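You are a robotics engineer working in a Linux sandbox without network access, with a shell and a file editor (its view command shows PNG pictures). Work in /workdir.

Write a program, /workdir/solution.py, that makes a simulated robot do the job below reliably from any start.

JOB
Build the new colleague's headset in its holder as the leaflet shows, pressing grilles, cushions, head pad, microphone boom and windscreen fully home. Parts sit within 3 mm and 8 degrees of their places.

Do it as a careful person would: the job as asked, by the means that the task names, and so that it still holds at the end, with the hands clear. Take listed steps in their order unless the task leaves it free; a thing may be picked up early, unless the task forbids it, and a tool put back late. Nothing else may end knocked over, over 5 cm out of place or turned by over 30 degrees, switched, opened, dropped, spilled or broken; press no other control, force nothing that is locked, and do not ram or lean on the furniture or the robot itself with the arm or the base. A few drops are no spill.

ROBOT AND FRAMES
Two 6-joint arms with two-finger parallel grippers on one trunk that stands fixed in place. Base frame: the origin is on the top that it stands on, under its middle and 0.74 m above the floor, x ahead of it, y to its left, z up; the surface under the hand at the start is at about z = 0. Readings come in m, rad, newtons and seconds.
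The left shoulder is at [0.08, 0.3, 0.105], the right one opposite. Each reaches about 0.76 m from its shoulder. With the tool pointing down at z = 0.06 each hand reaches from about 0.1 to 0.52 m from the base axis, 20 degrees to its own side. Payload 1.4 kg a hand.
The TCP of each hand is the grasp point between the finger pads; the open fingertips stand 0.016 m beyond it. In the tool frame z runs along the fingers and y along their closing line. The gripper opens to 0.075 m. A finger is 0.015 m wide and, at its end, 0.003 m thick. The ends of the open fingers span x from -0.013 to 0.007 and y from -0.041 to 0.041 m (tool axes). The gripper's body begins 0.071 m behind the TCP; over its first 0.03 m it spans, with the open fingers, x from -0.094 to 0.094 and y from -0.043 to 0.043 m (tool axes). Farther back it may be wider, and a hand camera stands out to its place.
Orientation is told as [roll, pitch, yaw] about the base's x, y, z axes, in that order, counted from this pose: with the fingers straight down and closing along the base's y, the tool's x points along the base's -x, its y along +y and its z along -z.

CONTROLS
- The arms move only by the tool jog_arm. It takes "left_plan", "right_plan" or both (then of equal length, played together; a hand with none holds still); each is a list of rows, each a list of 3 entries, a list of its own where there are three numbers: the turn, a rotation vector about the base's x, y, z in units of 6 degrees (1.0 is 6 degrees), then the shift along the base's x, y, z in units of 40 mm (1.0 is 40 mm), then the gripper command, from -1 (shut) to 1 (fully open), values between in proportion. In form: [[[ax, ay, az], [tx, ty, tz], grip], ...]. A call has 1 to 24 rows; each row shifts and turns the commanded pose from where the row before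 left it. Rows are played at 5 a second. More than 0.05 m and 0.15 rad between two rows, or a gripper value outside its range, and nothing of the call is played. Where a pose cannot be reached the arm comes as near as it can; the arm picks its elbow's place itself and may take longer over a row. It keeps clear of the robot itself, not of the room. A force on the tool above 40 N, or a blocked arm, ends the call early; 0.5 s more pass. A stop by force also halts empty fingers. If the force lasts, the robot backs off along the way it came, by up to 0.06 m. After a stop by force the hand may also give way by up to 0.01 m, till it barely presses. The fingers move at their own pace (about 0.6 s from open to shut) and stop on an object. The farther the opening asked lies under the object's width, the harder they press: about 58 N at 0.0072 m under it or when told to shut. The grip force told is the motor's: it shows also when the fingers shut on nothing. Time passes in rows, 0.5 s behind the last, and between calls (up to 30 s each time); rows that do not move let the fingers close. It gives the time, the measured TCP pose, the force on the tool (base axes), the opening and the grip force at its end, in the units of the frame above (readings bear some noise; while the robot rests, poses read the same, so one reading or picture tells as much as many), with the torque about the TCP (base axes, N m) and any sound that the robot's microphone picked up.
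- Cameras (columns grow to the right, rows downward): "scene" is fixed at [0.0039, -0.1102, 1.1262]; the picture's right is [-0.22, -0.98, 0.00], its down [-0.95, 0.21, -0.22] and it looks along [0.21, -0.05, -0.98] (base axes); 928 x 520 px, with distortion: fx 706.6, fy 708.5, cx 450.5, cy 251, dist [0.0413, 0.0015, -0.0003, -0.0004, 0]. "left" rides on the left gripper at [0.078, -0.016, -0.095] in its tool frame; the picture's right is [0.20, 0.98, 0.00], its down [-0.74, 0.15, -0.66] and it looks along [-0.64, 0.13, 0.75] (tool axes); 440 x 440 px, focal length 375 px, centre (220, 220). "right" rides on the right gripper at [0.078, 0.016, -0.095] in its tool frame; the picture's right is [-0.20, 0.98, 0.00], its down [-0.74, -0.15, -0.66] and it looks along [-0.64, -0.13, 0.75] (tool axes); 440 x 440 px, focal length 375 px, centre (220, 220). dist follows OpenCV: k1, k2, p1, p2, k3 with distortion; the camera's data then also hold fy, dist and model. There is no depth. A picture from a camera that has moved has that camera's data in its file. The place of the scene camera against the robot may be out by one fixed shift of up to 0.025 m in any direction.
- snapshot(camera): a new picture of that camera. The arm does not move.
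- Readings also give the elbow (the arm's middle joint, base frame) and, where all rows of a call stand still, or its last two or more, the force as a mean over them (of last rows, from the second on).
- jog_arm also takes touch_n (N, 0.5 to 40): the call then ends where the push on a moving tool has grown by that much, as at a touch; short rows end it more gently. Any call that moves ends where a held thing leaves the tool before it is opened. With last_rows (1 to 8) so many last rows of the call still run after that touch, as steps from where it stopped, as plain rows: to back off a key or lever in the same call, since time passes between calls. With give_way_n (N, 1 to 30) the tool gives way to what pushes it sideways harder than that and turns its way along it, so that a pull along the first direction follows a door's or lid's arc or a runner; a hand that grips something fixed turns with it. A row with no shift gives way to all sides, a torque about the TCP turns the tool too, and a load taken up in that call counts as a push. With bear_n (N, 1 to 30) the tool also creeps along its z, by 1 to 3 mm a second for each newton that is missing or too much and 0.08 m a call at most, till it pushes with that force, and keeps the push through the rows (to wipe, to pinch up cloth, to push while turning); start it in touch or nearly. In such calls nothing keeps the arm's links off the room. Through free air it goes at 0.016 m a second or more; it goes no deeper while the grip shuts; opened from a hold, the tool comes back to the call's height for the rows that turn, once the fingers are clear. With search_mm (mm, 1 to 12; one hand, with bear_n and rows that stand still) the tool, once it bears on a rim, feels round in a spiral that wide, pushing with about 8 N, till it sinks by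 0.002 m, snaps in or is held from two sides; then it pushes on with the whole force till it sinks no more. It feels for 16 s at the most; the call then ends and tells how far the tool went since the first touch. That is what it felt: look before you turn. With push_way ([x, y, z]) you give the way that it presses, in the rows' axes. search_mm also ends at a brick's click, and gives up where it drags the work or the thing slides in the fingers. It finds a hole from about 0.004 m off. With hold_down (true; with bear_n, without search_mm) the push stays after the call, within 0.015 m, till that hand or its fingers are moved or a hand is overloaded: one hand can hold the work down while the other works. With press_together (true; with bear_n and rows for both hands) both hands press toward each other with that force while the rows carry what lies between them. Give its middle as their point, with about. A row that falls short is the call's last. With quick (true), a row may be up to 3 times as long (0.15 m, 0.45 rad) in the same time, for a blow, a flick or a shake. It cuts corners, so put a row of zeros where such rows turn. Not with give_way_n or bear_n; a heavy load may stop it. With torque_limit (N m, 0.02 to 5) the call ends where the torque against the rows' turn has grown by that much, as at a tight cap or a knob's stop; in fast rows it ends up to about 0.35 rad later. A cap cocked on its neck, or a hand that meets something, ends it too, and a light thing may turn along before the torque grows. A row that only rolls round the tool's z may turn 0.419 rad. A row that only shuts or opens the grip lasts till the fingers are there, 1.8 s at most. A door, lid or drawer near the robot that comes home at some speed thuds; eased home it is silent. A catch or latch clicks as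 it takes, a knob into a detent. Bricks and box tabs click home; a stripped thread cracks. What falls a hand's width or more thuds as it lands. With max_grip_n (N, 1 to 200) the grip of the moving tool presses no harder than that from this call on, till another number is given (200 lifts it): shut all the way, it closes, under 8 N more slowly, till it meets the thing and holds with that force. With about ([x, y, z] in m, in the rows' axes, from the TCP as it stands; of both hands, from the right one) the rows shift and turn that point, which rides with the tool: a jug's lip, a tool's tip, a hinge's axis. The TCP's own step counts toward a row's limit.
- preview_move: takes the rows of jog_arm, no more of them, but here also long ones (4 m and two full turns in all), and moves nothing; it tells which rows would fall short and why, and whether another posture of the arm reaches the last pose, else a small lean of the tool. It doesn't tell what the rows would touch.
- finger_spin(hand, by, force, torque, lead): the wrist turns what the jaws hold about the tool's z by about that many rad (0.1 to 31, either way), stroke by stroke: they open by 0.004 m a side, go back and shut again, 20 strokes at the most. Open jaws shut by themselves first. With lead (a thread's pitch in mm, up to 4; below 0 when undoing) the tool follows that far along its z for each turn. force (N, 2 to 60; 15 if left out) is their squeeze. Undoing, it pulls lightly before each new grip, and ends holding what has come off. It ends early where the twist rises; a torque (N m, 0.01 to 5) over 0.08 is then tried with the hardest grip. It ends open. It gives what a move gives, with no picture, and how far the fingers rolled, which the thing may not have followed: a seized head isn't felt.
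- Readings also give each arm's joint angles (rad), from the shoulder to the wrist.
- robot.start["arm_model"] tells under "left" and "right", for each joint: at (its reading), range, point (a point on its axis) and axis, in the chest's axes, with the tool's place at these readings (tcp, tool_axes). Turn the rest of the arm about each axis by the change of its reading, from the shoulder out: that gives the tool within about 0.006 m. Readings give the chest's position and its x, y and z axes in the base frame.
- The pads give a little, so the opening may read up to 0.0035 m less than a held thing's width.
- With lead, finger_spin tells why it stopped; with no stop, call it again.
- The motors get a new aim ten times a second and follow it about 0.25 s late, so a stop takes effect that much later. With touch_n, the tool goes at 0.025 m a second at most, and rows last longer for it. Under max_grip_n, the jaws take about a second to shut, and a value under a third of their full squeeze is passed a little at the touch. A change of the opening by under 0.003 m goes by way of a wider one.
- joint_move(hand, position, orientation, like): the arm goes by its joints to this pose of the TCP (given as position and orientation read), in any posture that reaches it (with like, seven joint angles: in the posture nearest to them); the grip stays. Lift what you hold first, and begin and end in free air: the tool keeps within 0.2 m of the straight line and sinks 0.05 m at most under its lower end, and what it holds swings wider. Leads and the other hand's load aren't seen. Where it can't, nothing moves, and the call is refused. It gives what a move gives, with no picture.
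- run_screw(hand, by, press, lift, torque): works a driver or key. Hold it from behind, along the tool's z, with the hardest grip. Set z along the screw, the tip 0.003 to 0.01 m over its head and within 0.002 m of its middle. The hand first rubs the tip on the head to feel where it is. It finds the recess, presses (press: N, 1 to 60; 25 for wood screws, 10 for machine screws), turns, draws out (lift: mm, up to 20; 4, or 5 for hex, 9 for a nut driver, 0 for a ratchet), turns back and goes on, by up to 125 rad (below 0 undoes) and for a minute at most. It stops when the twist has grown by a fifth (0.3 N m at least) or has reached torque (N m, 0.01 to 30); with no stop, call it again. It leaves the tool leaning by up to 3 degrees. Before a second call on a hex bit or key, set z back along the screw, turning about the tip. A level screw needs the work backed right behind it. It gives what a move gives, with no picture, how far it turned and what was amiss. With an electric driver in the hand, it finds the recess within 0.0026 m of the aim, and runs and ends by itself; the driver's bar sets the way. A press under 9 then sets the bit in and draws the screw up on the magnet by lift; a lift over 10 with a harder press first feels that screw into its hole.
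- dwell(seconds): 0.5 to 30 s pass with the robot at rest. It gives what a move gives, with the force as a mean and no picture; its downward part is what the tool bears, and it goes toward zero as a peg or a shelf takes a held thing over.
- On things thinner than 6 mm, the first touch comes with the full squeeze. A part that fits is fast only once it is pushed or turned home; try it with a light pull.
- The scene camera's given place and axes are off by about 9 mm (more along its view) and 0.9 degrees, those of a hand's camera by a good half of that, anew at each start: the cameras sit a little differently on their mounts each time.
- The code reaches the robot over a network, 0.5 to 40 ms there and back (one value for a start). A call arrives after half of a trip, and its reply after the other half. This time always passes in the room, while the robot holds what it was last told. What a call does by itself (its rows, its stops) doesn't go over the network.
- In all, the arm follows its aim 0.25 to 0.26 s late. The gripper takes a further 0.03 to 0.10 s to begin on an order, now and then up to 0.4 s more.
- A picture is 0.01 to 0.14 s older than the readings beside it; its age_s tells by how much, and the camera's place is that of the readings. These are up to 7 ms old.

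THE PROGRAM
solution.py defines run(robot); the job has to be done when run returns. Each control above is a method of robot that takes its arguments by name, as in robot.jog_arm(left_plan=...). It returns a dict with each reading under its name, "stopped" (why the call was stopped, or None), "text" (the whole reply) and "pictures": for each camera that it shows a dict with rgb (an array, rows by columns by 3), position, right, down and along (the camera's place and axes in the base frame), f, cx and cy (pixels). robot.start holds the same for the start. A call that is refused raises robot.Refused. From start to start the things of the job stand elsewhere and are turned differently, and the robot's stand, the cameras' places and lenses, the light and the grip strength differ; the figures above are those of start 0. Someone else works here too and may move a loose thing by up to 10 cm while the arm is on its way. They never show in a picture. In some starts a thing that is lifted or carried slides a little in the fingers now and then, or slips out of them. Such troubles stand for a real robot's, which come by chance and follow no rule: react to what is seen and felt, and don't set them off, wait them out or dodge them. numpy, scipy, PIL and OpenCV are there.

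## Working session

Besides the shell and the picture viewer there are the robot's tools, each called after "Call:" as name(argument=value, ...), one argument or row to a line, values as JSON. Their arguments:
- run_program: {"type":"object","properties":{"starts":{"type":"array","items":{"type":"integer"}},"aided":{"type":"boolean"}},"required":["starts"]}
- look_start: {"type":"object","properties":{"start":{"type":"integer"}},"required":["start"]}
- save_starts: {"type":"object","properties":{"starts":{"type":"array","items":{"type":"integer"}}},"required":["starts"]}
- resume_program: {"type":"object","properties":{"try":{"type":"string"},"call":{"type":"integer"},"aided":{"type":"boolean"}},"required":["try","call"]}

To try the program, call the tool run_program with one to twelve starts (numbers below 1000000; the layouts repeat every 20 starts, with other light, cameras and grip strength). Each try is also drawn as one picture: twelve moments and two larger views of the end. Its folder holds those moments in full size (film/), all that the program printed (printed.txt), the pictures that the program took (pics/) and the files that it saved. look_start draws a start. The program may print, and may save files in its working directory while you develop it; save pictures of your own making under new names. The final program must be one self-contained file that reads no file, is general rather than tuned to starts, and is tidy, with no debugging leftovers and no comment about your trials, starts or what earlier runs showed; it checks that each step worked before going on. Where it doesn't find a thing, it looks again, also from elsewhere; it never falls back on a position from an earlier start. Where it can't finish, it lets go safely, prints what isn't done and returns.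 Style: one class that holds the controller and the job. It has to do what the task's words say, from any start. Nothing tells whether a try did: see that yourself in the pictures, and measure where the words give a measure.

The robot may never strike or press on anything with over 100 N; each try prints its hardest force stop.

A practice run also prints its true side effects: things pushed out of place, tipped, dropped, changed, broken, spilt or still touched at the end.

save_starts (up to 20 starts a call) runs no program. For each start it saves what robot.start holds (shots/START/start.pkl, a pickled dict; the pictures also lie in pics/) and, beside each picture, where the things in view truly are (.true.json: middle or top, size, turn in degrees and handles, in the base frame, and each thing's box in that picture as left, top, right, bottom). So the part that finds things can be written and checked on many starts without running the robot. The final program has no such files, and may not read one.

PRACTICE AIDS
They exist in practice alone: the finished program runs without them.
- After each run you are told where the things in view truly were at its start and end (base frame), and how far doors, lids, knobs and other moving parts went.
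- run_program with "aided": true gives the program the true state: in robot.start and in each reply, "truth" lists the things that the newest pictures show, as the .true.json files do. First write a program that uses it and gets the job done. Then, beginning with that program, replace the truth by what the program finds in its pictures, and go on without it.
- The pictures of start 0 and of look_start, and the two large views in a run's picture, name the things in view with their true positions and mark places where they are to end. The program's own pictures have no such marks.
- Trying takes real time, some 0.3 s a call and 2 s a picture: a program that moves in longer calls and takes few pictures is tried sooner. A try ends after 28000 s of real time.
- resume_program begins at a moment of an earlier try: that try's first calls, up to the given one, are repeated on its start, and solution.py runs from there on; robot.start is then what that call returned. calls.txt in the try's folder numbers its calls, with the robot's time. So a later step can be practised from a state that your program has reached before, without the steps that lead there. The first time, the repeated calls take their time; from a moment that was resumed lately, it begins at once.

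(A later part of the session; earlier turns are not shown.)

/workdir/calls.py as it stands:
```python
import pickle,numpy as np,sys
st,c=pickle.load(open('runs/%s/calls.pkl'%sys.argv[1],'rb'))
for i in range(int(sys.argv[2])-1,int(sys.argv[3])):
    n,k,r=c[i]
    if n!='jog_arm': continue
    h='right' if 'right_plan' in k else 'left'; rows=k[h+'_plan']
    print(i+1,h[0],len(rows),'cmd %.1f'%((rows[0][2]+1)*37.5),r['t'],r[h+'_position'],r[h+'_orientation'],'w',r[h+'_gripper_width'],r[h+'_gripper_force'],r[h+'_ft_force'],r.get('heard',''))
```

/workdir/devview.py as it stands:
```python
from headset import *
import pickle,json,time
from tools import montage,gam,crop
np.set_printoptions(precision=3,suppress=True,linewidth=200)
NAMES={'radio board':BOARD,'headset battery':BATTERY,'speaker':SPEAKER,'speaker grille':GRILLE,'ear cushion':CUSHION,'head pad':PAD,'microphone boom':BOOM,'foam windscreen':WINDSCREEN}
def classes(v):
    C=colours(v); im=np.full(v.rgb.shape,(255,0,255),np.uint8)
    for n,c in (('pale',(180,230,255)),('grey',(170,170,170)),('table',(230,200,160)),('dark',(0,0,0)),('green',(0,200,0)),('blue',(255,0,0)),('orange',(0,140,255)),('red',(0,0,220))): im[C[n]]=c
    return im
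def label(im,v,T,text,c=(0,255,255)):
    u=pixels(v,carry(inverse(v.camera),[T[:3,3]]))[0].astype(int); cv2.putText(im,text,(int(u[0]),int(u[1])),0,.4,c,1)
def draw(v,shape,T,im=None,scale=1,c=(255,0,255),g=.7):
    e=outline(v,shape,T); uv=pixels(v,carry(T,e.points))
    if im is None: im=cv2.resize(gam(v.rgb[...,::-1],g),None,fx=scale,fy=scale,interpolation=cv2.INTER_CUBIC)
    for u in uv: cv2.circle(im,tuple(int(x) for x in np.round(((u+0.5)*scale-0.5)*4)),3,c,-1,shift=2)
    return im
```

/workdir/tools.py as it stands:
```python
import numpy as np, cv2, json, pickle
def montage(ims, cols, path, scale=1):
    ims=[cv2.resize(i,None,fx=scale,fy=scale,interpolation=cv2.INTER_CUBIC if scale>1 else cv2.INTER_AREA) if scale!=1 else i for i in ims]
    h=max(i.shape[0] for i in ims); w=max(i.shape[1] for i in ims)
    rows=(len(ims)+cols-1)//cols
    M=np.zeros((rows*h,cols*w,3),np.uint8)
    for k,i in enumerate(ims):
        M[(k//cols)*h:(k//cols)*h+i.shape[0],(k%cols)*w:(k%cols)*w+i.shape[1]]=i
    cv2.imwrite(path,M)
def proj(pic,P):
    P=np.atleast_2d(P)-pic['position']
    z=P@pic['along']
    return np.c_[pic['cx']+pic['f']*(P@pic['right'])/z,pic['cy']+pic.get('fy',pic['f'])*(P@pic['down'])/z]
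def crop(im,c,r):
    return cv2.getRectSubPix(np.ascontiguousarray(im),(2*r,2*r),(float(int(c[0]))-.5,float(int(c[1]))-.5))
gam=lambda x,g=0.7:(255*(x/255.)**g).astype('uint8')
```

```bash
cd /workdir && cat src/6_handling.py
```

```text
    # ------------------------------------------------------------ finding parts

    def glance(self, point, span):
        """Surveys the table around a point with the hand that sees it best."""
        choices = [(arm, *self.outlooks(arm, point, span)) for arm in self.arms]
        for arm, poses, cost in sorted(choices, key=lambda choice: choice[2].min() + 0.5 * (not choice[0].calibrated)):
            self.prepare(arm)
            arm.grip = OPEN
            view = self.look_from(arm, poses, cost)
            if view is not None:
                return self.survey(view, arm)

    def prepare(self, arm):
        if not arm.calibrated and not self.calibrate(arm):
            raise RuntimeError(f"the {arm.name} hand's camera doesn't find the holder")

    def find(self, kind):
        """The loose parts of a kind. Follows the hints and searches the table by turns."""
        for turn_number in range(70):
            known = [p for p in self.loose if p.kind is kind and all(distance(p.pose, T) > 0.03 for T in self.shunned)]
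            if any(p.sure for p in known):
                return [p for p in known if p.sure]
            if known and turn_number % 3 < 2:
                hint = max(known, key=lambda p: p.score * self.random.uniform(0.6, 1))
                self.glance(hint.pose[:3, 3], 0.2)
                self.loose = [p for p in self.loose if p.sure or p.kind is not kind or distance(p.pose, hint.pose) > 0.03]
            else:
                self.search()
        raise RuntimeError(f"no {kind.name} was found within reach")

    def search(self):
        """Looks where a part most likely lies unseen, and then at the whole table anew."""
        bare = cv2.erode(self.bare.reshape(TABLE_GRID).astype(np.uint8), np.ones((5, 5), np.uint8))
        table = cv2.fillConvexPoly(np.zeros(TABLE_GRID), cv2.convexHull(cv2.findNonZero(bare)), 1).ravel()
        x, y, _ = carry(inverse(self.holder()), TABLE).T
        likely = (table > 0) & (TABLE[:, 0] > -0.05) & ((x < 0.19) | (abs(y) > 0.2))
        free = (abs(self.radii(TABLE).min(0) - 0.415) < 0.36) & (gaps(self.solids(), TABLE + 0.01 * UP) > 0.005)
        odds = self.odds * np.where(likely, 1, 0.01) * free
        point = TABLE[(cv2.blur(odds.reshape(TABLE_GRID), (31, 31)).ravel() * odds ** 0.25).argmax()]
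        self.odds[np.linalg.norm(TABLE - point, axis=1) < 0.05] *= 0.3
        self.glance(point, 0.27)
        self.survey(self.overview())

    def miss(self, kind, point):
        """Notes that a part lies somewhere around this point."""
        self.odds += 10 * np.exp(-np.square((TABLE - point)[:, :2] / 0.09).sum(1))
        self.loose.append(Record(kind=kind, pose=flat(*point[:2], 0, kind.rest), score=1.0, sure=False))

    # ------------------------------------------------------------ planning

    def radii(self, points):
        """How far points lie from each arm's foot."""
        return np.array([np.linalg.norm(points[..., :2] - arm.model.point[0, :2], axis=-1) for arm in self.arms])

    def reach(self, arm, kind, T, opening, solids, back=0.04 * UP, grips=None, lean=np.pi / 2):
        """By grip and spin: the cost of having the fingers at a part that stands at T, and a step back from it."""
        tools = T @ kind.spins @ (kind.grips if grips is None else grips)[:, None]
        upright = -tools[..., 2, 2]
        return (self.rate(arm, tools, opening, solids, 0.002) + self.rate(arm, shifted(tools, back), opening, solids)
                + np.where(upright > np.cos(lean), 4 - 4 * upright, np.inf) + 0.05 * self.effort(arm, tools))

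    def reach_seat(self, arm, step, grips=None):
        """By grip and spin: the cost of bringing a part to its seat. The camera should be able to see its nose."""
        H, grips = self.holder(), step.kind.grips if grips is None else grips
        back = -H[:3, :3] @ step.way * (step.stroke + 0.015)
        radius, blind = np.linalg.norm(arm.model.point[0] - (H @ step.seat)[:3, 3]), grips[:, :3, 0] @ step.kind.nose < 0
        return (self.reach(arm, step.kind, H @ step.seat, step.kind.ajar, self.solids(frame=False), back, grips, step.lean)
                + 2 * radius + 10 * max(radius - 0.5, 0) + 2 * blind[:, None])

    def takes(self, kind, T, solids):
        """By arm and grip: the cost of taking a part that stands at T."""
        return np.array([self.reach(arm, kind, T, kind.wide, solids).min(1) for arm in self.arms])

    def cheapest(self, cost, part, place=None):
        arm, grip = np.unravel_index(cost.argmin(), cost.shape)
        return Record(cost=cost.min(), arm=self.arms[arm], grip=part.kind.grips[grip], part=part, place=place)

    def plan(self, part, onward):
        """The cheapest way to take a part: for its seat at once, or to set it down in a handier place first.
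        onward: by arm and grip, the cost of bringing it to its seat."""
        solids = self.solids(part)
        take = self.takes(part.kind, part.pose, solids)
        plans = [self.cheapest(take + onward, part)]
        if plans[0].cost > onward.min() + 1 and np.isfinite(take).any():
            for T in self.free_places(part.kind, self.arms[onward.min(1).argmin()], solids):
                there = self.takes(part.kind, T, solids)
                plans.append(self.cheapest(take + there + (there + onward).min() + 0.3, part, T))
        return min(plans, key=lambda plan: plan.cost)

    def free_places(self, kind, arm, solids):
        """Poses on the bare table for a part, the handiest for this arm first."""
        size = int((kind.size[0] / 2 + 0.02) / CELL) * 2 + 1
        bare = cv2.blur(self.bare.reshape(TABLE_GRID).astype(float), (size, size))[::6, ::6].ravel()
        cells = TABLE.reshape(*TABLE_GRID, 3)[::6, ::6].reshape(-1, 3)
        room, radii = gaps(solids, cells) - kind.size[0] / 2, self.radii(cells)
        cost = (abs(radii[int(arm.side > 0)] - 0.3) + abs(np.minimum(radii[int(arm.side < 0)], 0.5) - 0.3)
                + 3 * np.maximum(0.06 - room, 0) + 0.5 * (1 - bare))
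        order = [i for i in cost.argsort() if bare[i] > 0.8 and room[i] > 0.02][:12]
        return flat(*cells[order, :2].T[..., None], np.radians([0] if kind.round else ANY_TURN[::3]), kind.rest).reshape(-1, 4, 4)

    def rakes(self, part, angle):
        """Poses of the shut hand that draw a part in this direction, and their cost: with the fingertips
        on the table behind it, or hooked over its top edge."""
        x, _, z = carry(flat(0, 0, heading(part.pose) - angle, part.kind.rest), np.vstack([p.points for p in part.kind.shape])).T
        slopes = np.tan(np.maximum(RAKE_TILTS, 0))
        behind = np.c_[x.min() - 0.008 - slopes * (z.max() - 0.004), 0 * slopes, 0.004 + 0 * slopes]
        hooked = 0 * behind + (x[z > z.max() - 0.003].min() - 0.005, 0, max(z.max() - 0.007, 0.004))
        swings = np.radians([0, 35, -35])[:, None, None]
        hands = spun(2, swings) @ spun(1, RAKE_TILTS) @ spun(2, np.radians([[90], [-90]])) @ DOWN @ pose(-TIPS)
        tools = flat(*part.pose[:2, 3], angle) @ pose(np.array([behind, hooked])[:, None, None]) @ hands
        return tools, np.reshape([0, 0.4], (2, 1, 1, 1)) + abs(swings) + 1 + tools[..., 2, 2]

    def plan_drag(self, part):
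        """The cheapest way to slide a part over the table to where there is more room and an easier reach."""
        kind, solids, plans = part.kind, self.solids(part), []
        turns = spun(2, np.radians([0] if kind.round else [0, 40, -40]))
        for angle in np.radians(np.arange(0, 360, 15)):
            ways = np.outer(np.linspace(0, 0.16, 17), spun(2, angle)[:3, 0])
            path = part.pose[:3, 3] + ways
            room = gaps(solids, path + 0.004 * UP) - kind.size[0] / 2
            blocked = np.maximum.accumulate(room < min(room[0] - 0.002, 0.008))
            cost = 8 * np.maximum(abs(self.radii(path).min(0) - 0.31) - 0.1, 0) + 25 * np.maximum(0.05 - room, 0)
            tools, strain = self.rakes(part, angle)
            for arm in self.arms:
                start = strain + sum(self.rate(arm, shifted(tools, z * UP), 0, solids) for z in (0, 0.03)) / 3
                for end in [end for end in (3, 6, 9, 12, 16) if not blocked[end] and np.isfinite(start).any()]:
                    best = start.argsort(None)[:20]
                    hands = tools.reshape(-1, 4, 4)[best]
                    total = start.flat[best] + sum(self.rate(arm, shifted(hands, k * ways[end]), 0, solids) for k in (0.5, 1)) / 3
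                    plans.append(Record(cost=total.min() + cost[end] + 0.02 * end + self.random.uniform(0, 0.15),
                                        arm=arm, tool=hands[total.argmin()], way=ways[end]))
        plans = sorted(plans, key=lambda plan: plan.cost)[:30]
        for plan in plans:
            plan.cost += 2 * np.mean([np.isinf(self.takes(kind, shifted(T, plan.way), solids)).all() for T in part.pose @ turns])
        return min(plans, key=lambda plan: plan.cost, default=Record(cost=np.inf))

    # ------------------------------------------------------------ handling parts

    def see_part(self, arm, kind):
        """Corrects the estimate by the part that lies before the fingers."""
        return self.learn(self.blank_before(self.look(arm), kind, self.part()), kind.shape,
                          lambda x: inverse(self.camera(arm, x)) @ self.part(x), PART, spread((0.002, 0.002, 0.001), 0.05), 0.3)

    def see_held(self, arm, view):
        """Corrects the estimate by the part in the fingers, and blanks it out of the view."""
        def seen_as(x):
            return inverse(self.eye(arm, x)) @ self.part(x)

        self.loosen(PART, spread((0.0002, 0.00005, 0.0002), (0.003, 0.01, 0.005)))
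        shape, free = arm.held.shape, self.blank_before(view, arm.held, self.tool(arm) @ self.part())
        covered = len(outline(free, shape, seen_as(self.x)).points) < 15
        seen = covered or self.learn(free, shape, seen_as, PART, spread((0.003, 0.0003, 0.003), (0.03, 0.12, 0.03)))
        view.hidden = view.hidden | grown(paint(view, shape, seen_as(self.x)), 3)
        return seen

    def hover(self, arm, part, T, opening):
        """Goes to T and looks whether a part still lies where it was seen. If so, that is now the part at hand."""
        arm.grip = opening
        if not self.travel(arm, T):
            return False
        if abs(self.width(arm) - opening) > 0.002:
            self.set_grip(arm, opening)
        self.loose = [p for p in self.loose if p.kind is not part.kind or distance(p.pose, part.pose) > 0.015]
        self.survey(self.look(arm), arm)
        near = [p for p in self.loose if p.kind is part.kind and p.sure and distance(p.pose, part.pose) < 0.015]
        if not near:
            arm.barred.append(self.joints(arm))
            self.miss(part.kind, part.pose[:3, 3])
            return False
        self.part_anchor = near[0].pose
        self.forget(PART, spread((0.005, 0.005, 0.0002), (0.002, 0.002, 0.1)))
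        return True

    def strike_off(self, kind):
        """Takes the part at hand off the list of loose parts."""
        self.loose = [p for p in self.loose if p.kind is not kind or distance(p.pose, self.part()) > 0.02]

    def drag(self, part):
        """Slides a part that can't be taken where it lies."""
        kind, plan = part.kind, self.plan_drag(part)
        if not np.isfinite(plan.cost):
            return self.shunned.append(part.pose)
        arm, over = plan.arm, (kind.size[2] + 0.012 - carry(plan.tool, [TIPS])[0, 2]) * UP
        self.prepare(arm)
        middle = (part.pose[:3, 3] - carry(plan.tool, [TIPS])[0]) * (0.5, 0.5, 0)
        if self.hover(arm, part, shifted(plan.tool, middle + over + 0.015 * UP), 0) and self.see_part(arm, kind):
            start = shifted(plan.tool, (self.part() - part.pose)[:3, 3])
            self.steer(arm, shifted(start, over))
            for share in np.linspace(0, 1, 2 + int(np.linalg.norm(plan.way) / 0.02)):
                self.press(arm, shifted(start, share * plan.way), TIPS, -0.5 * UP)
            self.relax(arm)
            self.steer(arm, shifted(start, plan.way + over + 0.02 * UP))
            self.strike_off(kind)
            self.miss(kind, self.part()[:3, 3] + plan.way)

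    def pick(self, arm, part, grip):
        """Takes a loose part with this grip. False if it isn't where it was seen, or wasn't caught."""
        kind = part.kind
        self.prepare(arm)
        spin = kind.spins[self.reach(arm, kind, part.pose, kind.wide, self.solids(part), grips=grip[None]).argmin()]
        if not self.hover(arm, part, shifted(part.pose @ spin @ grip, (kind.size[2] + 0.03) * UP), kind.wide):
            return False
        turns = np.linalg.norm(step_between(self.part() @ kind.spins @ grip, self.tool(arm))[:, 3:], axis=1)
        return turns.min() < 0.25 and self.grasp(arm, kind, kind.spins[turns.argmin()] @ grip)

    def grasp(self, arm, kind, grip):
        """Comes down on the part at hand, guided by the camera, shuts the fingers and lifts it."""
        there = all(self.steer(arm, shifted(self.part() @ grip, height * UP)) and self.see_part(arm, kind)
                    for height in (kind.size[2] + 0.01, 0.003))
        there = there and (self.part()[2, 3] > 0.02 or self.feel_table(arm)) and self.steer(arm, self.part() @ grip)
        for tolerance in (0.0012, 0.0015, 0.0018, 0.0022, 0.003) * there:
            self.see_part(arm, kind)
            if self.trim(arm, self.part() @ grip, PADS, -UP, tolerance, 0.7 * tolerance):
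                break
        if not there or distance(self.tool(arm), self.part() @ grip) > 0.004:
            arm.barred.append(self.solve(arm, self.part() @ grip)[0])
            self.lift(arm)
            return False
        slip = step_between(inverse(grip), inverse(self.tool(arm)) @ self.part())
        self.set_grip(arm, 0, max_grip_n=30)
        self.strike_off(kind)
        if not self.holds(arm, kind):
            self.miss(kind, self.part()[:3, 3])
            self.let_go(arm, kind.wide)
            return False
        arm.held, self.part_anchor = kind, nudge(inverse(grip), slip * (1, 0, 1, kind.round, 1, kind.round))
        self.forget(PART, spread((0.001, 0.0005, 0.0006), (0.015, 0.03, 0.03)))
        self.lift(arm)
        return self.see_held(arm, self.look(arm))

    def let_go(self, arm, opening):
        """Opens the fingers, less wide where they meet something, and draws them up."""
        arm.held, shut = None, self.width(arm)
        self.set_grip(arm, opening)
        if self.width(arm) < opening - 0.0009:
            self.set_grip(arm, (shut + self.width(arm)) / 2 + 0.0005)
        self.lift(arm)

    def put_down(self, arm, places):
        """Sets the held part down on the table, at the first of these places that it gets to."""
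        kind = arm.held
        for T in places:
            cost = self.reach(arm, kind, shifted(T, 0.005 * UP), kind.wide, self.solids(), grips=inverse(self.part())[None])[0]
            T = T @ kind.spins[cost.argmin()]
            if np.isfinite(cost.min()) and self.travel(arm, shifted(T @ inverse(self.part()), 0.035 * UP)):
                self.see_held(arm, self.look(arm))
                self.steer(arm, shifted(T @ inverse(self.part()), 0.004 * UP))
                self.press(arm, T @ inverse(self.part()), self.part()[:3, 3], -2 * UP)
                self.relax(arm)
                self.loose.append(Record(kind=kind, pose=flat(*(self.tool(arm) @ self.part())[:2, 3], heading(T), kind.rest),
                                         score=1.0, sure=True))
                return self.let_go(arm, kind.wide)
        raise RuntimeError(f"the {kind.name} can't be set down")

    def empty_hands(self):
        for arm in self.arms:
            if arm.held is not None:
                self.put_down(arm, self.free_places(arm.held, arm, self.solids()))

    def follow_drop(self, arm):
        """Draws a hand up from where its part left it, and notes where to look for that."""
        kind, arm.held, point = arm.held, None, (self.tool(arm) @ self.part())[:3, 3]
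        self.lift(arm)
        self.miss(kind, point)

    def fetch(self, step, noise):
        """Does the next thing that it takes to get a step's part into a hand. Gives the arm once that is done."""
        onward = np.array([self.reach_seat(arm, step).min(1) for arm in self.arms])
        onward += self.random.uniform(0, noise, onward.shape)
        plan = min((self.plan(part, onward) for part in self.find(step.kind)), key=lambda plan: plan.cost)
        if not np.isfinite(plan.cost):
            self.drag(plan.part)
        elif self.pick(plan.arm, plan.part, plan.grip):
            if plan.place is None:
                return plan.arm
            self.put_down(plan.arm, [plan.place, *self.free_places(step.kind, plan.arm, self.solids())])
```

```bash
cd /workdir && cat src/7_building.py src/9_run.py
```

```text
    # ------------------------------------------------------------ building

    def see_work(self, arm):
        """Looks at the held part and at the headset in one picture."""
        view = self.look(arm)
        return self.see_held(arm, view) and self.see_holder(arm, view)

    def aim_at(self, step, seat, back):
        """The tool's pose with the held part this far before its seat."""
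        return self.holder() @ shifted(seat, -step.way * back) @ inverse(self.part())

    def nose(self, step):
        """The held part's leading end in the tool's frame."""
        return carry(self.part(), [step.kind.nose])[0]

    def off_seat(self, arm, step):
        """How far the held part's nose still has to go, and how far it lies beside its way."""
        off = carry(step.seat - inverse(self.holder()) @ self.tool(arm) @ self.part(), [step.kind.nose])[0]
        return off @ step.way, np.linalg.norm(np.cross(off, step.way))

    def unlatched(self):
        """How many of the mounted parts' catches are open, by the sounds heard."""
        return sum(s.snaps for s in self.mounted) - self.snaps + self.pops

    def line_up(self, arm, step, seat):
        """Brings the held part's nose just before its seat's mouth."""
        way = self.holder()[:3, :3] @ step.way
        self.steer(arm, self.aim_at(step, seat, step.stroke + 0.003))
        for tolerance in np.geomspace(0.0007, 0.0018, 9):
            if not self.see_work(arm):
                return False
            if self.trim(arm, self.aim_at(step, seat, step.stroke + 0.002), self.nose(step), way, tolerance, 0.002):
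                return True
        return self.see_work(arm) and self.off_seat(arm, step)[1] < 0.0025

    def push_home(self, arm, step, seat):
        """Pushes the held part in, harder each time it sticks, till it snaps or, if it only rests there, is down."""
        way, snaps, stuck = self.holder()[:3, :3] @ step.way, self.snaps, 0
        short = self.off_seat(arm, step)[0]
        for _ in range(len(step.forces) + 6):
            force, nose, before = step.forces[stuck], step.kind.nose, short
            rock = step.wobble * (stuck > 2) * np.array([0, np.cos(2.4 * stuck), np.sin(2.4 * stuck)])
            aim = self.aim_at(step, seat @ pose(nose, turn(rock)) @ pose(-nose), max(short - 0.008, min(short, 0) - 0.002))
            self.press(arm, aim, self.nose(step), way * force)
            if self.snaps > snaps:
                return True
            self.loosen(HOLDER, spread((0.0003, 0.0003, 0), (0, 0, 0.003)))
            self.see_work(arm)
            short, aside = self.off_seat(arm, step)
            if aside > 0.004 and not step.wobble or force > 8 and short > step.stroke - 0.0015:
                return False
            if short < 0.0013 and (not step.snaps or force > 8 and not step.wobble):
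                return True
            stuck += before - short < 0.003
            if stuck == len(step.forces):
                break
        return not step.wobble and short < 0.0017

    def mount(self, arm, step):
        """Puts the held part into its seat and lets go. False if it didn't get there."""
        kind = step.kind
        cost = self.reach_seat(arm, step, inverse(self.part())[None])[0]
        seat = step.seat @ kind.spins[cost.argmin()]
        if not (np.isfinite(cost.min()) and self.travel(arm, self.aim_at(step, seat, step.stroke + 0.018))):
            return False
        for _ in range(4):
            seen = self.see_work(arm)
            if np.linalg.norm(carry(inverse(self.part()), [PADS])[0] - kind.pinch) > step.leeway:
                break
            home = seen and self.line_up(arm, step, seat) and self.push_home(arm, step, seat)
            self.relax(arm)
            if home:
                snapped, grip = step.snaps and self.unlatched() < 0, inverse(self.part())
                self.let_go(arm, kind.ajar)
                self.loosen(HOLDER, spread((0.0005, 0.0005, 0), (0, 0, 0.005)))
                if self.sits(arm, step, seat) or snapped:
                    return True
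                if not self.grasp(arm, kind, grip):
                    self.miss(kind, (self.holder() @ seat)[:3, 3])
                    break
            self.steer(arm, self.aim_at(step, seat, step.stroke + 0.012), 0.005)
        return False

    def sits(self, arm, step, seat):
        """Looks whether the part that was let go lies in its seat. As it lies, it becomes the part at hand."""
        view = self.look(arm)
        self.mounted.append(step)
        self.see_holder(arm, view)
        self.mounted.pop()
        T = self.holder() @ seat
        view, doubt = self.blank_before(view, step.kind, T), spread((0.002, 0.002, 0.001), (0.03, 0.03, 0.1))
        found = max((free_fit(view, step.kind.shape, start, doubt, 4) for start in shifted(T, AROUND)), key=lambda f: f.support)
        self.part_anchor = pose(laid_flat(view, found.pose, T[2, 3])[:3, 3], T[:3, :3])
        self.forget(PART, doubt)
        self.checked = (found.support, found.count, step_between(T, self.part()) * 1000)
        return found.support > 0.3 and distance(self.part(), T) < 0.0025

    def poke(self, step):
        """Presses a mounted part on with the fingertips till a catch snaps."""
        H, solids, snaps = self.holder(), self.solids(frame=False), self.snaps
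        way, leans = H[:3, :3] @ step.way, np.radians([0, 12, -12, 24, -24])
        hands = (spun(2, heading(H) + np.radians([[90], [-90]])) @ spun(1, leans) @ DOWN @ pose(-TIPS)).reshape(-1, 4, 4)
        tools = shifted(hands, carry(H @ step.seat, [step.poke[:3]])[0])
        cost = np.array([self.rate(arm, shifted(tools, -0.012 * way), step.poke[3], solids) + 4 * tools[:, 2, 2]
                         + 2 * np.linalg.norm(arm.model.point[0] - H[:3, 3]) for arm in self.arms])
        which, best = np.unravel_index(cost.argmin(), cost.shape)
        arm, tool = self.arms[which], inverse(H) @ tools[best]
        self.prepare(arm)
        arm.grip = step.poke[3]
        if np.isfinite(cost.min()) and self.travel(arm, shifted(self.holder() @ tool, 0.02 * (UP - way))):
            self.see_holder(arm, self.look(arm))
            self.steer(arm, shifted(self.holder() @ tool, -0.006 * way))
            for force in sorted(set(step.forces))[1:]:
                if self.snaps == snaps:
                    self.press(arm, self.holder() @ tool, TIPS, way * force)
            self.relax(arm)
            self.steer(arm, shifted(self.holder() @ tool, -0.006 * way))
            self.lift(arm)

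    def fasten(self):
        """Presses the mounted parts home again, the latest first, as long as a catch is open."""
        for step in [s for s in self.mounted[::-1] if s.snaps] * 2:
            if self.unlatched() > 0:
                self.poke(step)
        if self.unlatched() > 0:
            print("One of these parts wasn't heard to snap in:", ", ".join(s.kind.name for s in self.mounted if s.snaps))
        self.snaps += self.unlatched()

    def carry_out(self, step):
        for attempt in range(30):
            try:
                self.empty_hands()
                self.fasten()
                arm = self.fetch(step, 0.03 * attempt)
                if arm is not None and self.mount(arm, step):
                    return self.mounted.append(step)
            except InterruptedError as drop:
                self.follow_drop(*drop.args)
        raise RuntimeError(f"the {step.kind.name} doesn't get into its place")

    def build(self):
        try:
            self.get_bearings()
            for step in STEPS:
                self.carry_out(step)
            self.fasten()
        except (RuntimeError, self.robot.Refused) as trouble:
            print(f"Stopped: {trouble}. Not mounted:", ", ".join(s.kind.name for s in STEPS[len(self.mounted):]))
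        try:
            self.empty_hands()
            for arm in self.arms:
                self.park(arm)
        except (RuntimeError, InterruptedError, self.robot.Refused) as trouble:
            print(f"The hands aren't clear: {trouble}")


def run(robot):
    HeadsetBuilder(robot).build()
```

```bash
cd /workdir && cat tr.sh; head -150 runs/034_start12/trace.txt
```

```text
#!/bin/sh
# tr.sh RUN first last : compact trace
awk -v a=${2:-0} -v z=${3:-99999} '{n=substr($1,2)+0} n>=a&&n<=z' runs/$1/trace.txt | grep -v "learn see_held ok\|learn see_holder ok\|< glance\|< search\|> search\|STATE\|> line_up\|> push_home\|< line_up True\|> check" | sed 's/  */ /g; s/hand out of reach, approached as far as the arm can//' | cut -c1-150 | awk '/> glance/{g=g" "$1; next} {if(g!=""){print "glance" g; g=""} print} END{if(g!="")print "glance" g}'
[3] > calibrate right
[5]   learn see_fingers WIDE 0.83 sup 0.83 n 227 surp 2 [ 1.3 -1.5 -0.6 12.1 -0.9  2.8]
[5]   learn see_holder NO sup 0.05 n 981 surp 1 [  2.5  -2.5  -1.1   1.2 -23.6  42. ]
[5]   learn see_holder WIDE 0.04 sup 0.75 n 783 surp 7 [-20.2 -26.9 -25.9  14.5  31.5 -89.2]
[7]   learn see_fingers ok sup 0.58 n 214 surp 0 [ 0.1 -0.  -0.1 -0.  -1.7  0.9]
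[7]   learn see_holder WIDE 0.15 sup 0.67 n 760 surp 6 [-4.8 -3.   0.7 -1.8  3.1  9.4]
[10]   learn see_fingers ok sup 0.70 n 237 surp 0 [ 0.  -0.   0.   1.3 -0.1 -0.2]
[10]   learn see_holder ok sup 0.64 n 1003 surp 6 [-2.8  1.7 -1.9  2.7  4.9 -5.6]
[12]   learn see_fingers ok sup 0.61 n 226 surp 0 [-0.   0.   0.   1.1 -0.3 -0.1]
[12]   learn see_holder ok sup 0.72 n 1309 surp 3 [ 0.5 -0.6  0.2  1.1 -1.2  5.9]
[12] < calibrate True
[12] > carry_out radio board
[12] > glance 
[14] < glance None
[14] > glance 
[17] < glance None
[17] > pick right radio board
[21]   learn see_part ok sup 0.58 n 88 surp 0 [ 0.3  0.3 -0.7 -0.2  1.9 -4.7]
[23]   learn see_part ok sup 0.59 n 88 surp 1 [-0.   0.7 -0.1  0.3  1.3 -3.9]
[24]   press 2 F [-0.9 -2.1 11.5]
[25]   FEEL True shift 3.1 tip now 1.4 F [-0.9, -2.1, 11.5] mount [ 0.   0.1 -0.2]
[27]   learn see_part ok sup 0.56 n 90 surp 1 [ 0.4 -0.6 -0.  -0.7 -1.6  3.6]
[29]   learn see_part ok sup 0.56 n 93 surp 1 [ 0.1  0.5  0.8 -0.3  1.  -0.3]
[31]   learn see_part ok sup 0.53 n 96 surp 6 [1.3 0.1 0.9 1.1 2.1 1.5]
[33]   learn see_part ok sup 0.58 n 92 surp 1 [-0.5  0.3  0.5 -0.4  0.7 -2.4]
[35]   DROP radio board stopped in row 5 (right hand): the held thing left the tool; the commanded pose is now the measured one w 0.0 [ 0.134 -0.105  0.041] inH [-0.145  0.09   0.041] 
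[35] > follow_drop right
[36] < follow_drop None
[36] > glance 
[38] < glance None
[38] > pick right radio board
[42]   learn see_part ok sup 0.62 n 92 surp 0 [ 0.2  0.   0.  -0.7  2.1 -3.5]
[44]   learn see_part ok sup 0.61 n 94 surp 0 [-0.2  0.4  0.3 -0.5  0.7 -1.6]
[45]   press 2 F [-1.2 -1.1  8.4]
[46]   FEEL True shift 1.8 tip now 1.0 F [-1.2, -1.1, 8.4] mount [ 0.   0.  -0.1]
[48]   learn see_part ok sup 0.61 n 91 surp 0 [ 0.3 -0.3  0.2 -0.7 -2.2  3.2]
[50]   learn see_part ok sup 0.59 n 92 surp 0 [ 0.4  0.   0.5 -0.7  0.9  0. ]
[52]   learn see_part ok sup 0.60 n 93 surp 0 [-0.   0.2  0.6 -0.7 -0.6 -0.1]
[55]   learn see_held ok sup 0.40 n 36 surp 1 [ 0.1  1.   0.6  7.3  1.6 -4.7]
[55] < pick True
[55] STATE s0_55
[55] > mount right radio board
[56]   DROP radio board stopped in row 16 (right hand): the held thing left the tool; the commanded pose is now the measured one w 0.0 [ 0.223 -0.119  0.061] inH [-0.055  0.075  0.061] 
[56] > follow_drop right
[57] < follow_drop None
[57] > glance 
[59] < glance None
[59] > search 
[59] > glance 
[62] < glance None
[63] < search None
[63] > search 
[63] > glance 
[65] < glance None
[66] < search None
[66] > glance 
[68] < glance None
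[68] > search 
[68] > glance 
[68] > calibrate left
[72]   learn see_fingers ok sup 0.73 n 226 surp 1 [-2.1 -3.   1.4  3.1 -0.3 -1.7]
[72]   learn see_holder NO sup 0.08 n 811 surp 4 [  4.7   8.5  -9.3 -25.9  28.   -0.5]
[72]   learn see_holder WIDE 0.05 sup 0.69 n 709 surp 8 [-18.6  15.2   8.5 -59.    3.5 -13.5]
[74]   learn see_fingers ok sup 0.55 n 221 surp 0 [-0.1  0.  -0.1 -0.5  3.  -1.9]
[74]   learn see_holder ok sup 0.69 n 689 surp 2 [ -1.2  -1.6  -0.3   4.9  -3.8 -16.4]
[77]   learn see_fingers WIDE 0.78 sup 0.78 n 237 surp 0 [ 0.   0.   0.1  0.6 -0.5  0.3]
[77]   learn see_holder ok sup 0.65 n 763 surp 4 [-1.3  2.6 -1.5 -2.4  0.6 -4.5]
[79]   learn see_fingers WIDE 0.83 sup 0.83 n 226 surp 0 [ 0.  -0.  -0.1  0.5 -0.1  0.2]
[79]   learn see_holder ok sup 0.67 n 870 surp 2 [ 1.4  0.7  0.7 -0.5  1.  -3.3]
[79] < calibrate True
[82] < glance None
[83] < search None
[83] > search 
[83] > glance 
[88] < glance None
[89] < search None
[89] > glance 
[91] < glance None
[91] > search 
[91] > glance 
[95] < glance None
[96] < search None
[96] > search 
[96] > glance 
[99] < glance None
[100] < search None
[100] > glance 
[103] < glance None
[103] > search 
[103] > glance 
[107] < glance None
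[108] < search None
[108] > search 
[108] > glance 
[110] < glance None
[111] < search None
[111] > glance 
[114] < glance None
[114] > search 
[114] > glance 
[117] < glance None
[118] < search None
[118] > search 
[118] > glance 
[120] < glance None
[121] < search None
[121] > glance 
[124] < glance None
[124] > search 
[124] > glance 
[127] < glance None
[128] < search None
[128] > search 
[128] > glance 
[131] < glance None
[132] < search None
[132] > glance 
[135] < glance None
[135] > search 
[135] > glance 
[138] < glance None
[139] < search None
[139] > search 
[139] > glance 
[141] < glance None
[142] < search None
[142] > glance 
[146] < glance None
[146] > search 
[146] > glance 
[149] < glance None
[150] < search None
[150] > search 
[150] > glance 
[153] < glance None
[154] < search None
[154] > glance 
[157] < glance None
[157] > search 
[157] > glance 
[161] < glance None
[162] < search None
[162] > search 
[162] > glance 
[165] < glance None
[166] < search None
[166] > glance 
[170] < glance None
[170] > search 
[170] > glance 
```

```bash
cd /workdir && grep -n -E "DROP|HEARD|CHECK|> mount|< mount|CUT|> drag|> pick|< pick|put_down" runs/034_start29/trace.txt; cat pics.py; cat atlib.py; cat mkstate.py
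```

```text
13:[12] > pick left radio board
23:[31] < pick True
25:[31] > mount left radio board
47:[45]   CHECK True radio board 0.64 73 [ 0.1 -0.2  0.   0.   0.   0. ]
48:[45] < mount True
53:[49] > drag battery
57:[55] > drag battery
61:[64] > drag battery
72:[79] > pick left battery
80:[95] < pick True
82:[95] > mount left battery
86:[98] < mount False
87:[98] > put_down left
90:[107] < put_down None
91:[107] > pick left battery
98:[120] < pick True
100:[120] > mount left battery
115:[130]   CHECK True battery 0.60 43 [0.6 0.3 0.  0.  0.  0. ]
116:[130] < mount True
121:[133] > pick left speaker
130:[150] < pick True
132:[150] > mount left speaker
148:[160]   CHECK True speaker 0.57 152 [0.2 0.3 0.  0.  0.  0. ]
149:[160] < mount True
154:[163] > pick left speaker
164:[182] < pick True
166:[182] > mount left speaker
190:[196]   CHECK True speaker 0.52 162 [-0.4  0.6  0.   0.   0.   0. ]
191:[196] < mount True
216:[225] > pick right grille
223:[238] < pick True
224:[238] > put_down right
227:[245] < put_down None
228:[245] > pick left grille
237:[264] < pick True
239:[264] > mount left grille
267:[281]   HEARD snap
271:[285]   CHECK True grille 0.71 343 [-0.   0.1  0.   0.   0.   0. ]
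272:[285] < mount True
"""python3 pics.py RUN half call call...: the hand pictures at or after these calls, turned upright, cropped round the fingertips."""
import pickle,sys,os
from devrun import piclist
from tools import *
f=sys.argv[1]; h=int(sys.argv[2]); st,c=pickle.load(open(f+'/calls.pkl','rb')); P=piclist(f,c); ks=sorted(P); ims=[]
for k in sys.argv[3:]:
    k=min([j for j in ks if j>=int(k)] or [ks[-1]]); im=gam(cv2.imread(P[k]))
    if 'scene' not in P[k]: im=im[::-1,::-1]; y=min(245,440-h); im=im[y-h:y+h,220-h:220+h]
    im=cv2.resize(im,(330,330),interpolation=cv2.INTER_CUBIC); cv2.putText(im,str(k),(3,14),0,.5,(0,255,0),1); ims.append(im)
if os.path.exists('v/a.png'): os.remove('v/a.png')
montage(ims,min(4,len(ims)),'v/a.png')
from devrun import *
from devview import *
import headset as H, io, os
def at(run,call):
    R=Replay('runs/'+run); b=traced(H,R,io.StringIO())(R); restore(b,f'runs/{run}/at{call}.state'); R.calls=R.all[:call]; return b
if __name__=='__main__':
    b=at('033_start29',68); arm=b.arms[0]
    v=b.look(arm); v=b.blank_known(v,arm)
    table = shows(v, "table", TABLE); seen=~np.isnan(table)
    sp=spot_parts(v,BATTERY,TABLE[seen],0.01); print([(T[:3,3],s) for T,s in sp])
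    for T,s in sp[:2]:
        f=fit_part(v,BATTERY,T); print(f.support,f.score,f.shown,f.count)
    im=classes(v); im[v.hidden]//=2
    if os.path.exists('v/a.png'): os.remove('v/a.png')
    cv2.imwrite('v/a.png',np.hstack([gam(v.rgb.astype(np.uint8)[...,::-1].copy()),im]))
"""python3 mkstate.py RUN call...: replays a try with the code it ran and saves the builder's state before the call after these."""
import sys,io,os,importlib.util
folder='/workdir/runs/'+sys.argv[1]; calls=sorted(map(int,sys.argv[2:]))
spec=importlib.util.spec_from_file_location('headset',folder+'/headset_used.py'); H=importlib.util.module_from_spec(spec); sys.modules['headset']=H; spec.loader.exec_module(H)
from devrun import *
class R2(Replay):
    def __getattr__(s,name):
        f=Replay.__getattr__(s,name)
        def g(**kw):
            if len(s.calls) in calls: dump(s.b,folder+'/at%d'%len(s.calls))
            if len(s.calls)>=calls[-1]: raise SystemExit
            return f(**kw)
        return g
R=R2(folder); os.chdir('/tmp'); R.b=traced(H,R,io.StringIO())(R)
R.b.build()
if len(R.calls) in calls: dump(R.b,folder+'/at%d'%len(R.calls))
```

```bash
cd /workdir && python3 pics.py runs/034_start12 120 33 38 52 55 59 62 65 68 && python3 calls.py 034_start12 30 58 | cut -c1-220
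```

```text
30 r 5 cmd 34.0 68.3 [0.1432, -0.1015, 0.0288] [0.002, 0.044, 3.072] w 0.0336 0.2 [0.2, -1.1, -0.1] 
32 r 5 cmd 34.0 69.8 [0.1444, -0.1021, 0.028] [0.005, 0.044, 3.074] w 0.0336 0.1 [0.0, -0.3, 0.4] 
34 r 3 cmd 0.0 72.0 [0.1444, -0.1019, 0.0276] [0.005, 0.042, 3.07] w 0.0113 27.5 [-0.2, 0.1, 2.3] 
35 r 5 cmd 0.0 74.3 [0.1443, -0.1036, 0.0684] [0.002, 0.042, 3.071] w 0.0 4.8 [0.4, 0.0, 0.0] 
36 r 5 cmd 0.0 75.8 [0.1437, -0.1045, 0.11] [0.002, 0.042, 3.073] w 0.0 4.5 [0.0, 0.0, -0.5] 
37 r 19 cmd 75.0 80.3 [0.138, -0.1024, 0.084] [-0.012, 0.366, 1.807] w 0.0745 0.0 [0.3, 0.2, -0.3] 
39 r 20 cmd 34.0 85.8 [0.1443, -0.1065, 0.0645] [0.017, 0.037, 3.086] w 0.0345 0.1 [0.0, 0.8, 1.8] 
41 r 3 cmd 34.0 89.1 [0.144, -0.1037, 0.0456] [0.017, 0.044, 3.075] w 0.0345 0.1 [0.4, 0.1, 0.9] 
43 r 3 cmd 34.0 90.2 [0.1428, -0.104, 0.027] [0.018, 0.04, 3.081] w 0.0345 0.1 [-0.8, -0.9, 1.1] 
45 r 5 cmd 34.0 91.8 [0.1406, -0.1053, 0.0224] [0.021, 0.033, 3.089] w 0.0345 0.1 [-1.2, -1.1, 8.4] 
46 r 3 cmd 34.0 92.9 [0.1411, -0.1055, 0.0227] [0.021, 0.035, 3.088] w 0.0345 0.1 [-0.2, 0.3, 1.4] 
47 r 2 cmd 34.0 93.8 [0.1441, -0.1044, 0.0285] [-0.007, 0.045, 3.07] w 0.0345 0.1 [-0.3, 0.2, -0.6] 
49 r 5 cmd 34.0 95.4 [0.1446, -0.1022, 0.0288] [-0.007, 0.047, 3.065] w 0.0345 0.0 [-0.5, -0.1, 0.0] 
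51 r 5 cmd 34.0 97.0 [0.145, -0.1033, 0.028] [0.003, 0.047, 3.068] w 0.0345 0.1 [-0.3, -0.6, -0.1] 
53 r 3 cmd 0.0 99.1 [0.1447, -0.1048, 0.0271] [0.016, 0.047, 3.066] w 0.0113 26.5 [0.0, -0.5, 1.1] 
54 r 5 cmd 0.0 100.7 [0.146, -0.1051, 0.0692] [0.012, 0.047, 3.065] w 0.0113 27.1 [0.0, -0.1, -0.3] 
56 r 24 cmd 0.0 104.4 [0.2347, -0.1252, 0.0877] [-0.005, 0.045, 2.175] w 0.0 2.4 [0.5, -0.9, -0.3] 
57 r 5 cmd 0.0 105.9 [0.2345, -0.1265, 0.1276] [-0.009, 0.045, 2.175] w 0.0 2.6 [-0.3, 0.6, -0.5] 
58 r 8 cmd 75.0 108.1 [0.2271, -0.1187, 0.0859] [-0.007, 0.38, 1.813] w 0.0751 0.0 [-0.9, -0.7, 0.7] 
```

View /workdir/v/a.png

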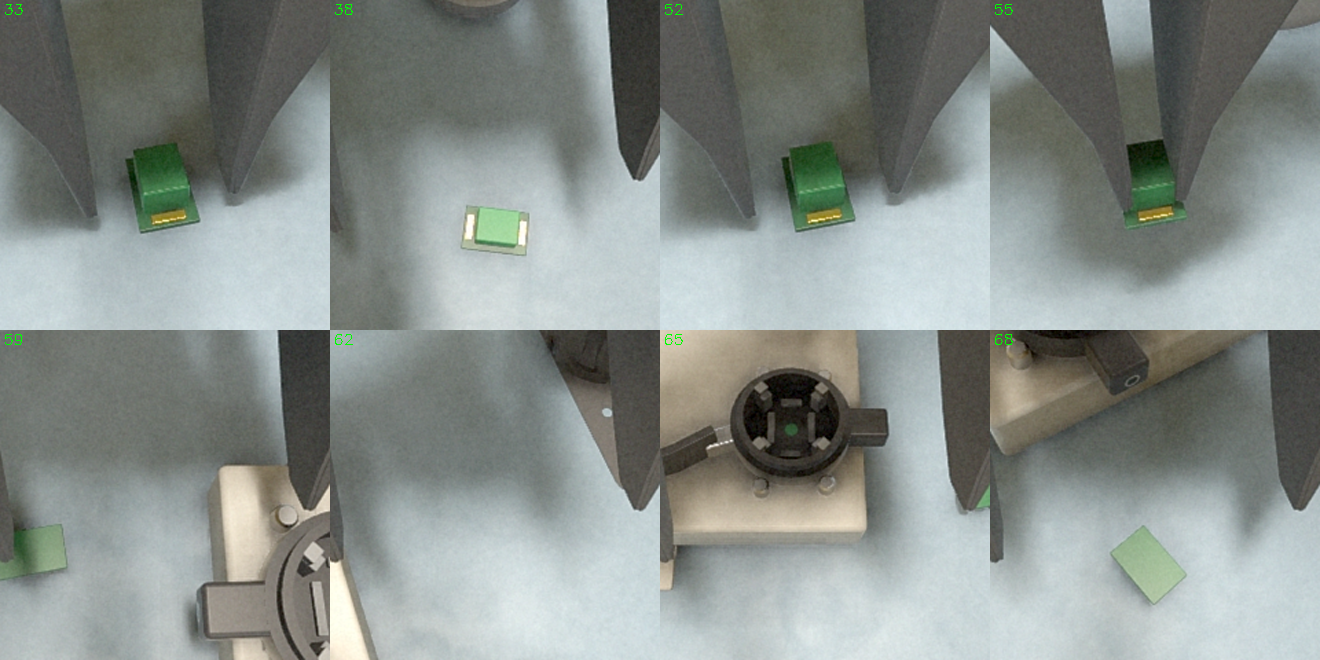

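```bash
cd /workdir && grep -H "DROP" runs/*/trace.txt | sed 's/stopped in row/row/; s/the held thing left the tool; the commanded pose is now the measured one/LEFT/' | cut -c1-220; ./tr.sh 034_start29 196 330 | head -80; ./tr.sh 034_start29 330 | tail -5 | cut -c1-400
```

```text
runs/027_start17/trace.txt:[300]   DROP battery row 15 (right hand): LEFT w 0.0 [ 0.345 -0.135  0.078] inH [0.014 0.016 0.078] 
runs/033_start12/trace.txt:[165]   DROP grille row 13 (right hand): LEFT w 20.9 [ 0.271 -0.123  0.076] inH [-0.01   0.07   0.076] 
runs/034_start12/trace.txt:[35]   DROP radio board row 5 (right hand): LEFT w 0.0 [ 0.134 -0.105  0.041] inH [-0.145  0.09   0.041] 
runs/034_start12/trace.txt:[56]   DROP radio board row 16 (right hand): LEFT w 0.0 [ 0.223 -0.119  0.061] inH [-0.055  0.075  0.061] 
[196] CHECK True speaker 0.52 162 [-0.4 0.6 0. 0. 0. 0. ]
[196] < mount True
[196] < carry_out None
[196] > carry_out grille
glance [196] [199] [203] [208] [211]
[211] > calibrate right
[215] learn see_fingers WIDE 0.34 sup 0.74 n 217 surp 1 [-0.3 5.1 1.9 3. -0.1 -2.1]
[215] learn see_holder WIDE 0.33 sup 0.73 n 665 surp 3 [-10.3 -0.5 -3.4 17.3 -1.5 -0.1]
[217] learn see_fingers WIDE 0.67 sup 0.67 n 204 surp 0 [ 0. 0. 0. -0.4 0.1 -0.5]
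[220] learn see_fingers ok sup 0.76 n 232 surp 0 [-0. -0. -0.1 -0.1 -0.4 -0.3]
[222] learn see_fingers WIDE 0.83 sup 0.83 n 220 surp 0 [-0. -0. 0.1 0.6 0.1 -0.3]
[222] < calibrate True
[225] > pick right grille
[229] learn see_part ok sup 0.76 n 347 surp 6 [-0.1 -1.4 4.4 -5.4 -7. -4.7]
[231] learn see_part ok sup 0.78 n 378 surp 1 [-0.1 -0.3 0.8 -2.1 -1. -1.3]
[232] press 2 F [-0.8 -0.6 8.4]
[233] FEEL True shift 0.0 tip now 0.3 F [-0.8, -0.6, 8.4] mount [-0. 0. 0.]
[235] learn see_part ok sup 0.78 n 377 surp 0 [ 0.2 0.2 0.3 -1.1 -1.4 2.4]
[238] < pick True
[238] > put_down right
[242] press 2 F [ 0.4 -0.5 3.2]
[245] < put_down None
[245] > pick left grille
[251] learn see_part ok sup 0.68 n 390 surp 0 [-0. 0.2 -1. 2.4 -0.9 -1.8]
[253] learn see_part ok sup 0.66 n 421 surp 1 [-0.1 0.5 -0.3 2.4 0.3 -2. ]
[254] press 2 F [ 1.4 -0.8 7.1]
[255] FEEL True shift 0.2 tip now 0.6 F [1.4, -0.8, 7.1] mount [ 0. 0. -0.]
[257] learn see_part ok sup 0.66 n 419 surp 1 [-0.5 1.1 1. 1.8 2.4 -2.4]
[259] learn see_part ok sup 0.66 n 422 surp 1 [-0.4 0.6 0.7 1.7 1.5 -1.7]
[261] learn see_part ok sup 0.66 n 419 surp 0 [-0.2 0.5 0.4 1.7 1.3 -1.4]
[264] < pick True
[264] > mount left grille
[266] work True [-2.1 2.5 23.5 2.9 2.6 2.3] w 50.0
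[268] work True [-1.9 1.7 9.3 -3.6 8.6 4.4] w 50.0
[270] work True [ -2.7 -1.9 8.5 -21.2 9.8 4.2] w 50.0
[272] work True [ -1.8 -1.7 8.6 -14.4 4.9 -5.7] w 50.0
[274] work True [ 0.5 -0.5 10.4 -6.1 -8.6 -6.7] w 50.0
[276] work True [-1.6 -0.1 8.6 -4.1 4.4 -5.1] w 50.0
[278] work True [ -0.7 -0.6 6. -13.3 9.4 -1. ] w 50.0
[280] work True [-0.6 -0.1 8. -7.5 5.3 2.6] w 50.0
[281] HEARD snap
[281] press 0 F [ 0.2 -0.3 2.2]
[281] < push_home True
[285] CHECK True grille 0.71 343 [-0. 0.1 0. 0. 0. 0. ]
[285] < mount True
[285] < carry_out None
[285] > carry_out grille
glance [285] [289] [291] [295] [298] [303] [309] [312] [316] [321] [323] [327]
glance [333] [335] [337] [340] [342] [346] [352] [355] [359] [362] [366] [368] [372] [375] [379] [384] [387] [390] [394] [397] [401] [407] [409] [413] [419] [422] [426] [433] [437] [440] [446] [450] [454] [460] [463] [467] [472] [474] [477] [483] [487] [491] [496] [499] [502] [506] [509] [513] [517] [521] [526] [529] [532] [536] [539] [543] [547] [551]
```

```bash
cd /workdir; ls runs | tr '\n' ' '
```

```text
002_start1 003_start0 004_start0 005_start0 006_start1 006_start4 007_start14 008_start0 008_start11 008_start18 009_start0 010_start0 010_start1 011_start0 012_start0 013_start0 013_start14 014_start0 015_start0 016_start0 017_start0 018_start0 019_start0 020_start0 021_start0 022_start0 023_start0 024_start0 025_start0 025_start1 025_start2 026_start0 027_start0 027_start17 027_start4 027_start5 027_start6 027_start9 028_start0 029_start4 030_start0 031_start10 031_start12 031_start15 031_start16 031_start25 031_start29 031_start3 031_start7 032_start12 033_start10 033_start12 033_start15 033_start16 033_start25 033_start29 033_start7 033_start8 034_start12 034_start13 034_start19 034_start25 034_start29 034_start4 034_start7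 034_start8 
```

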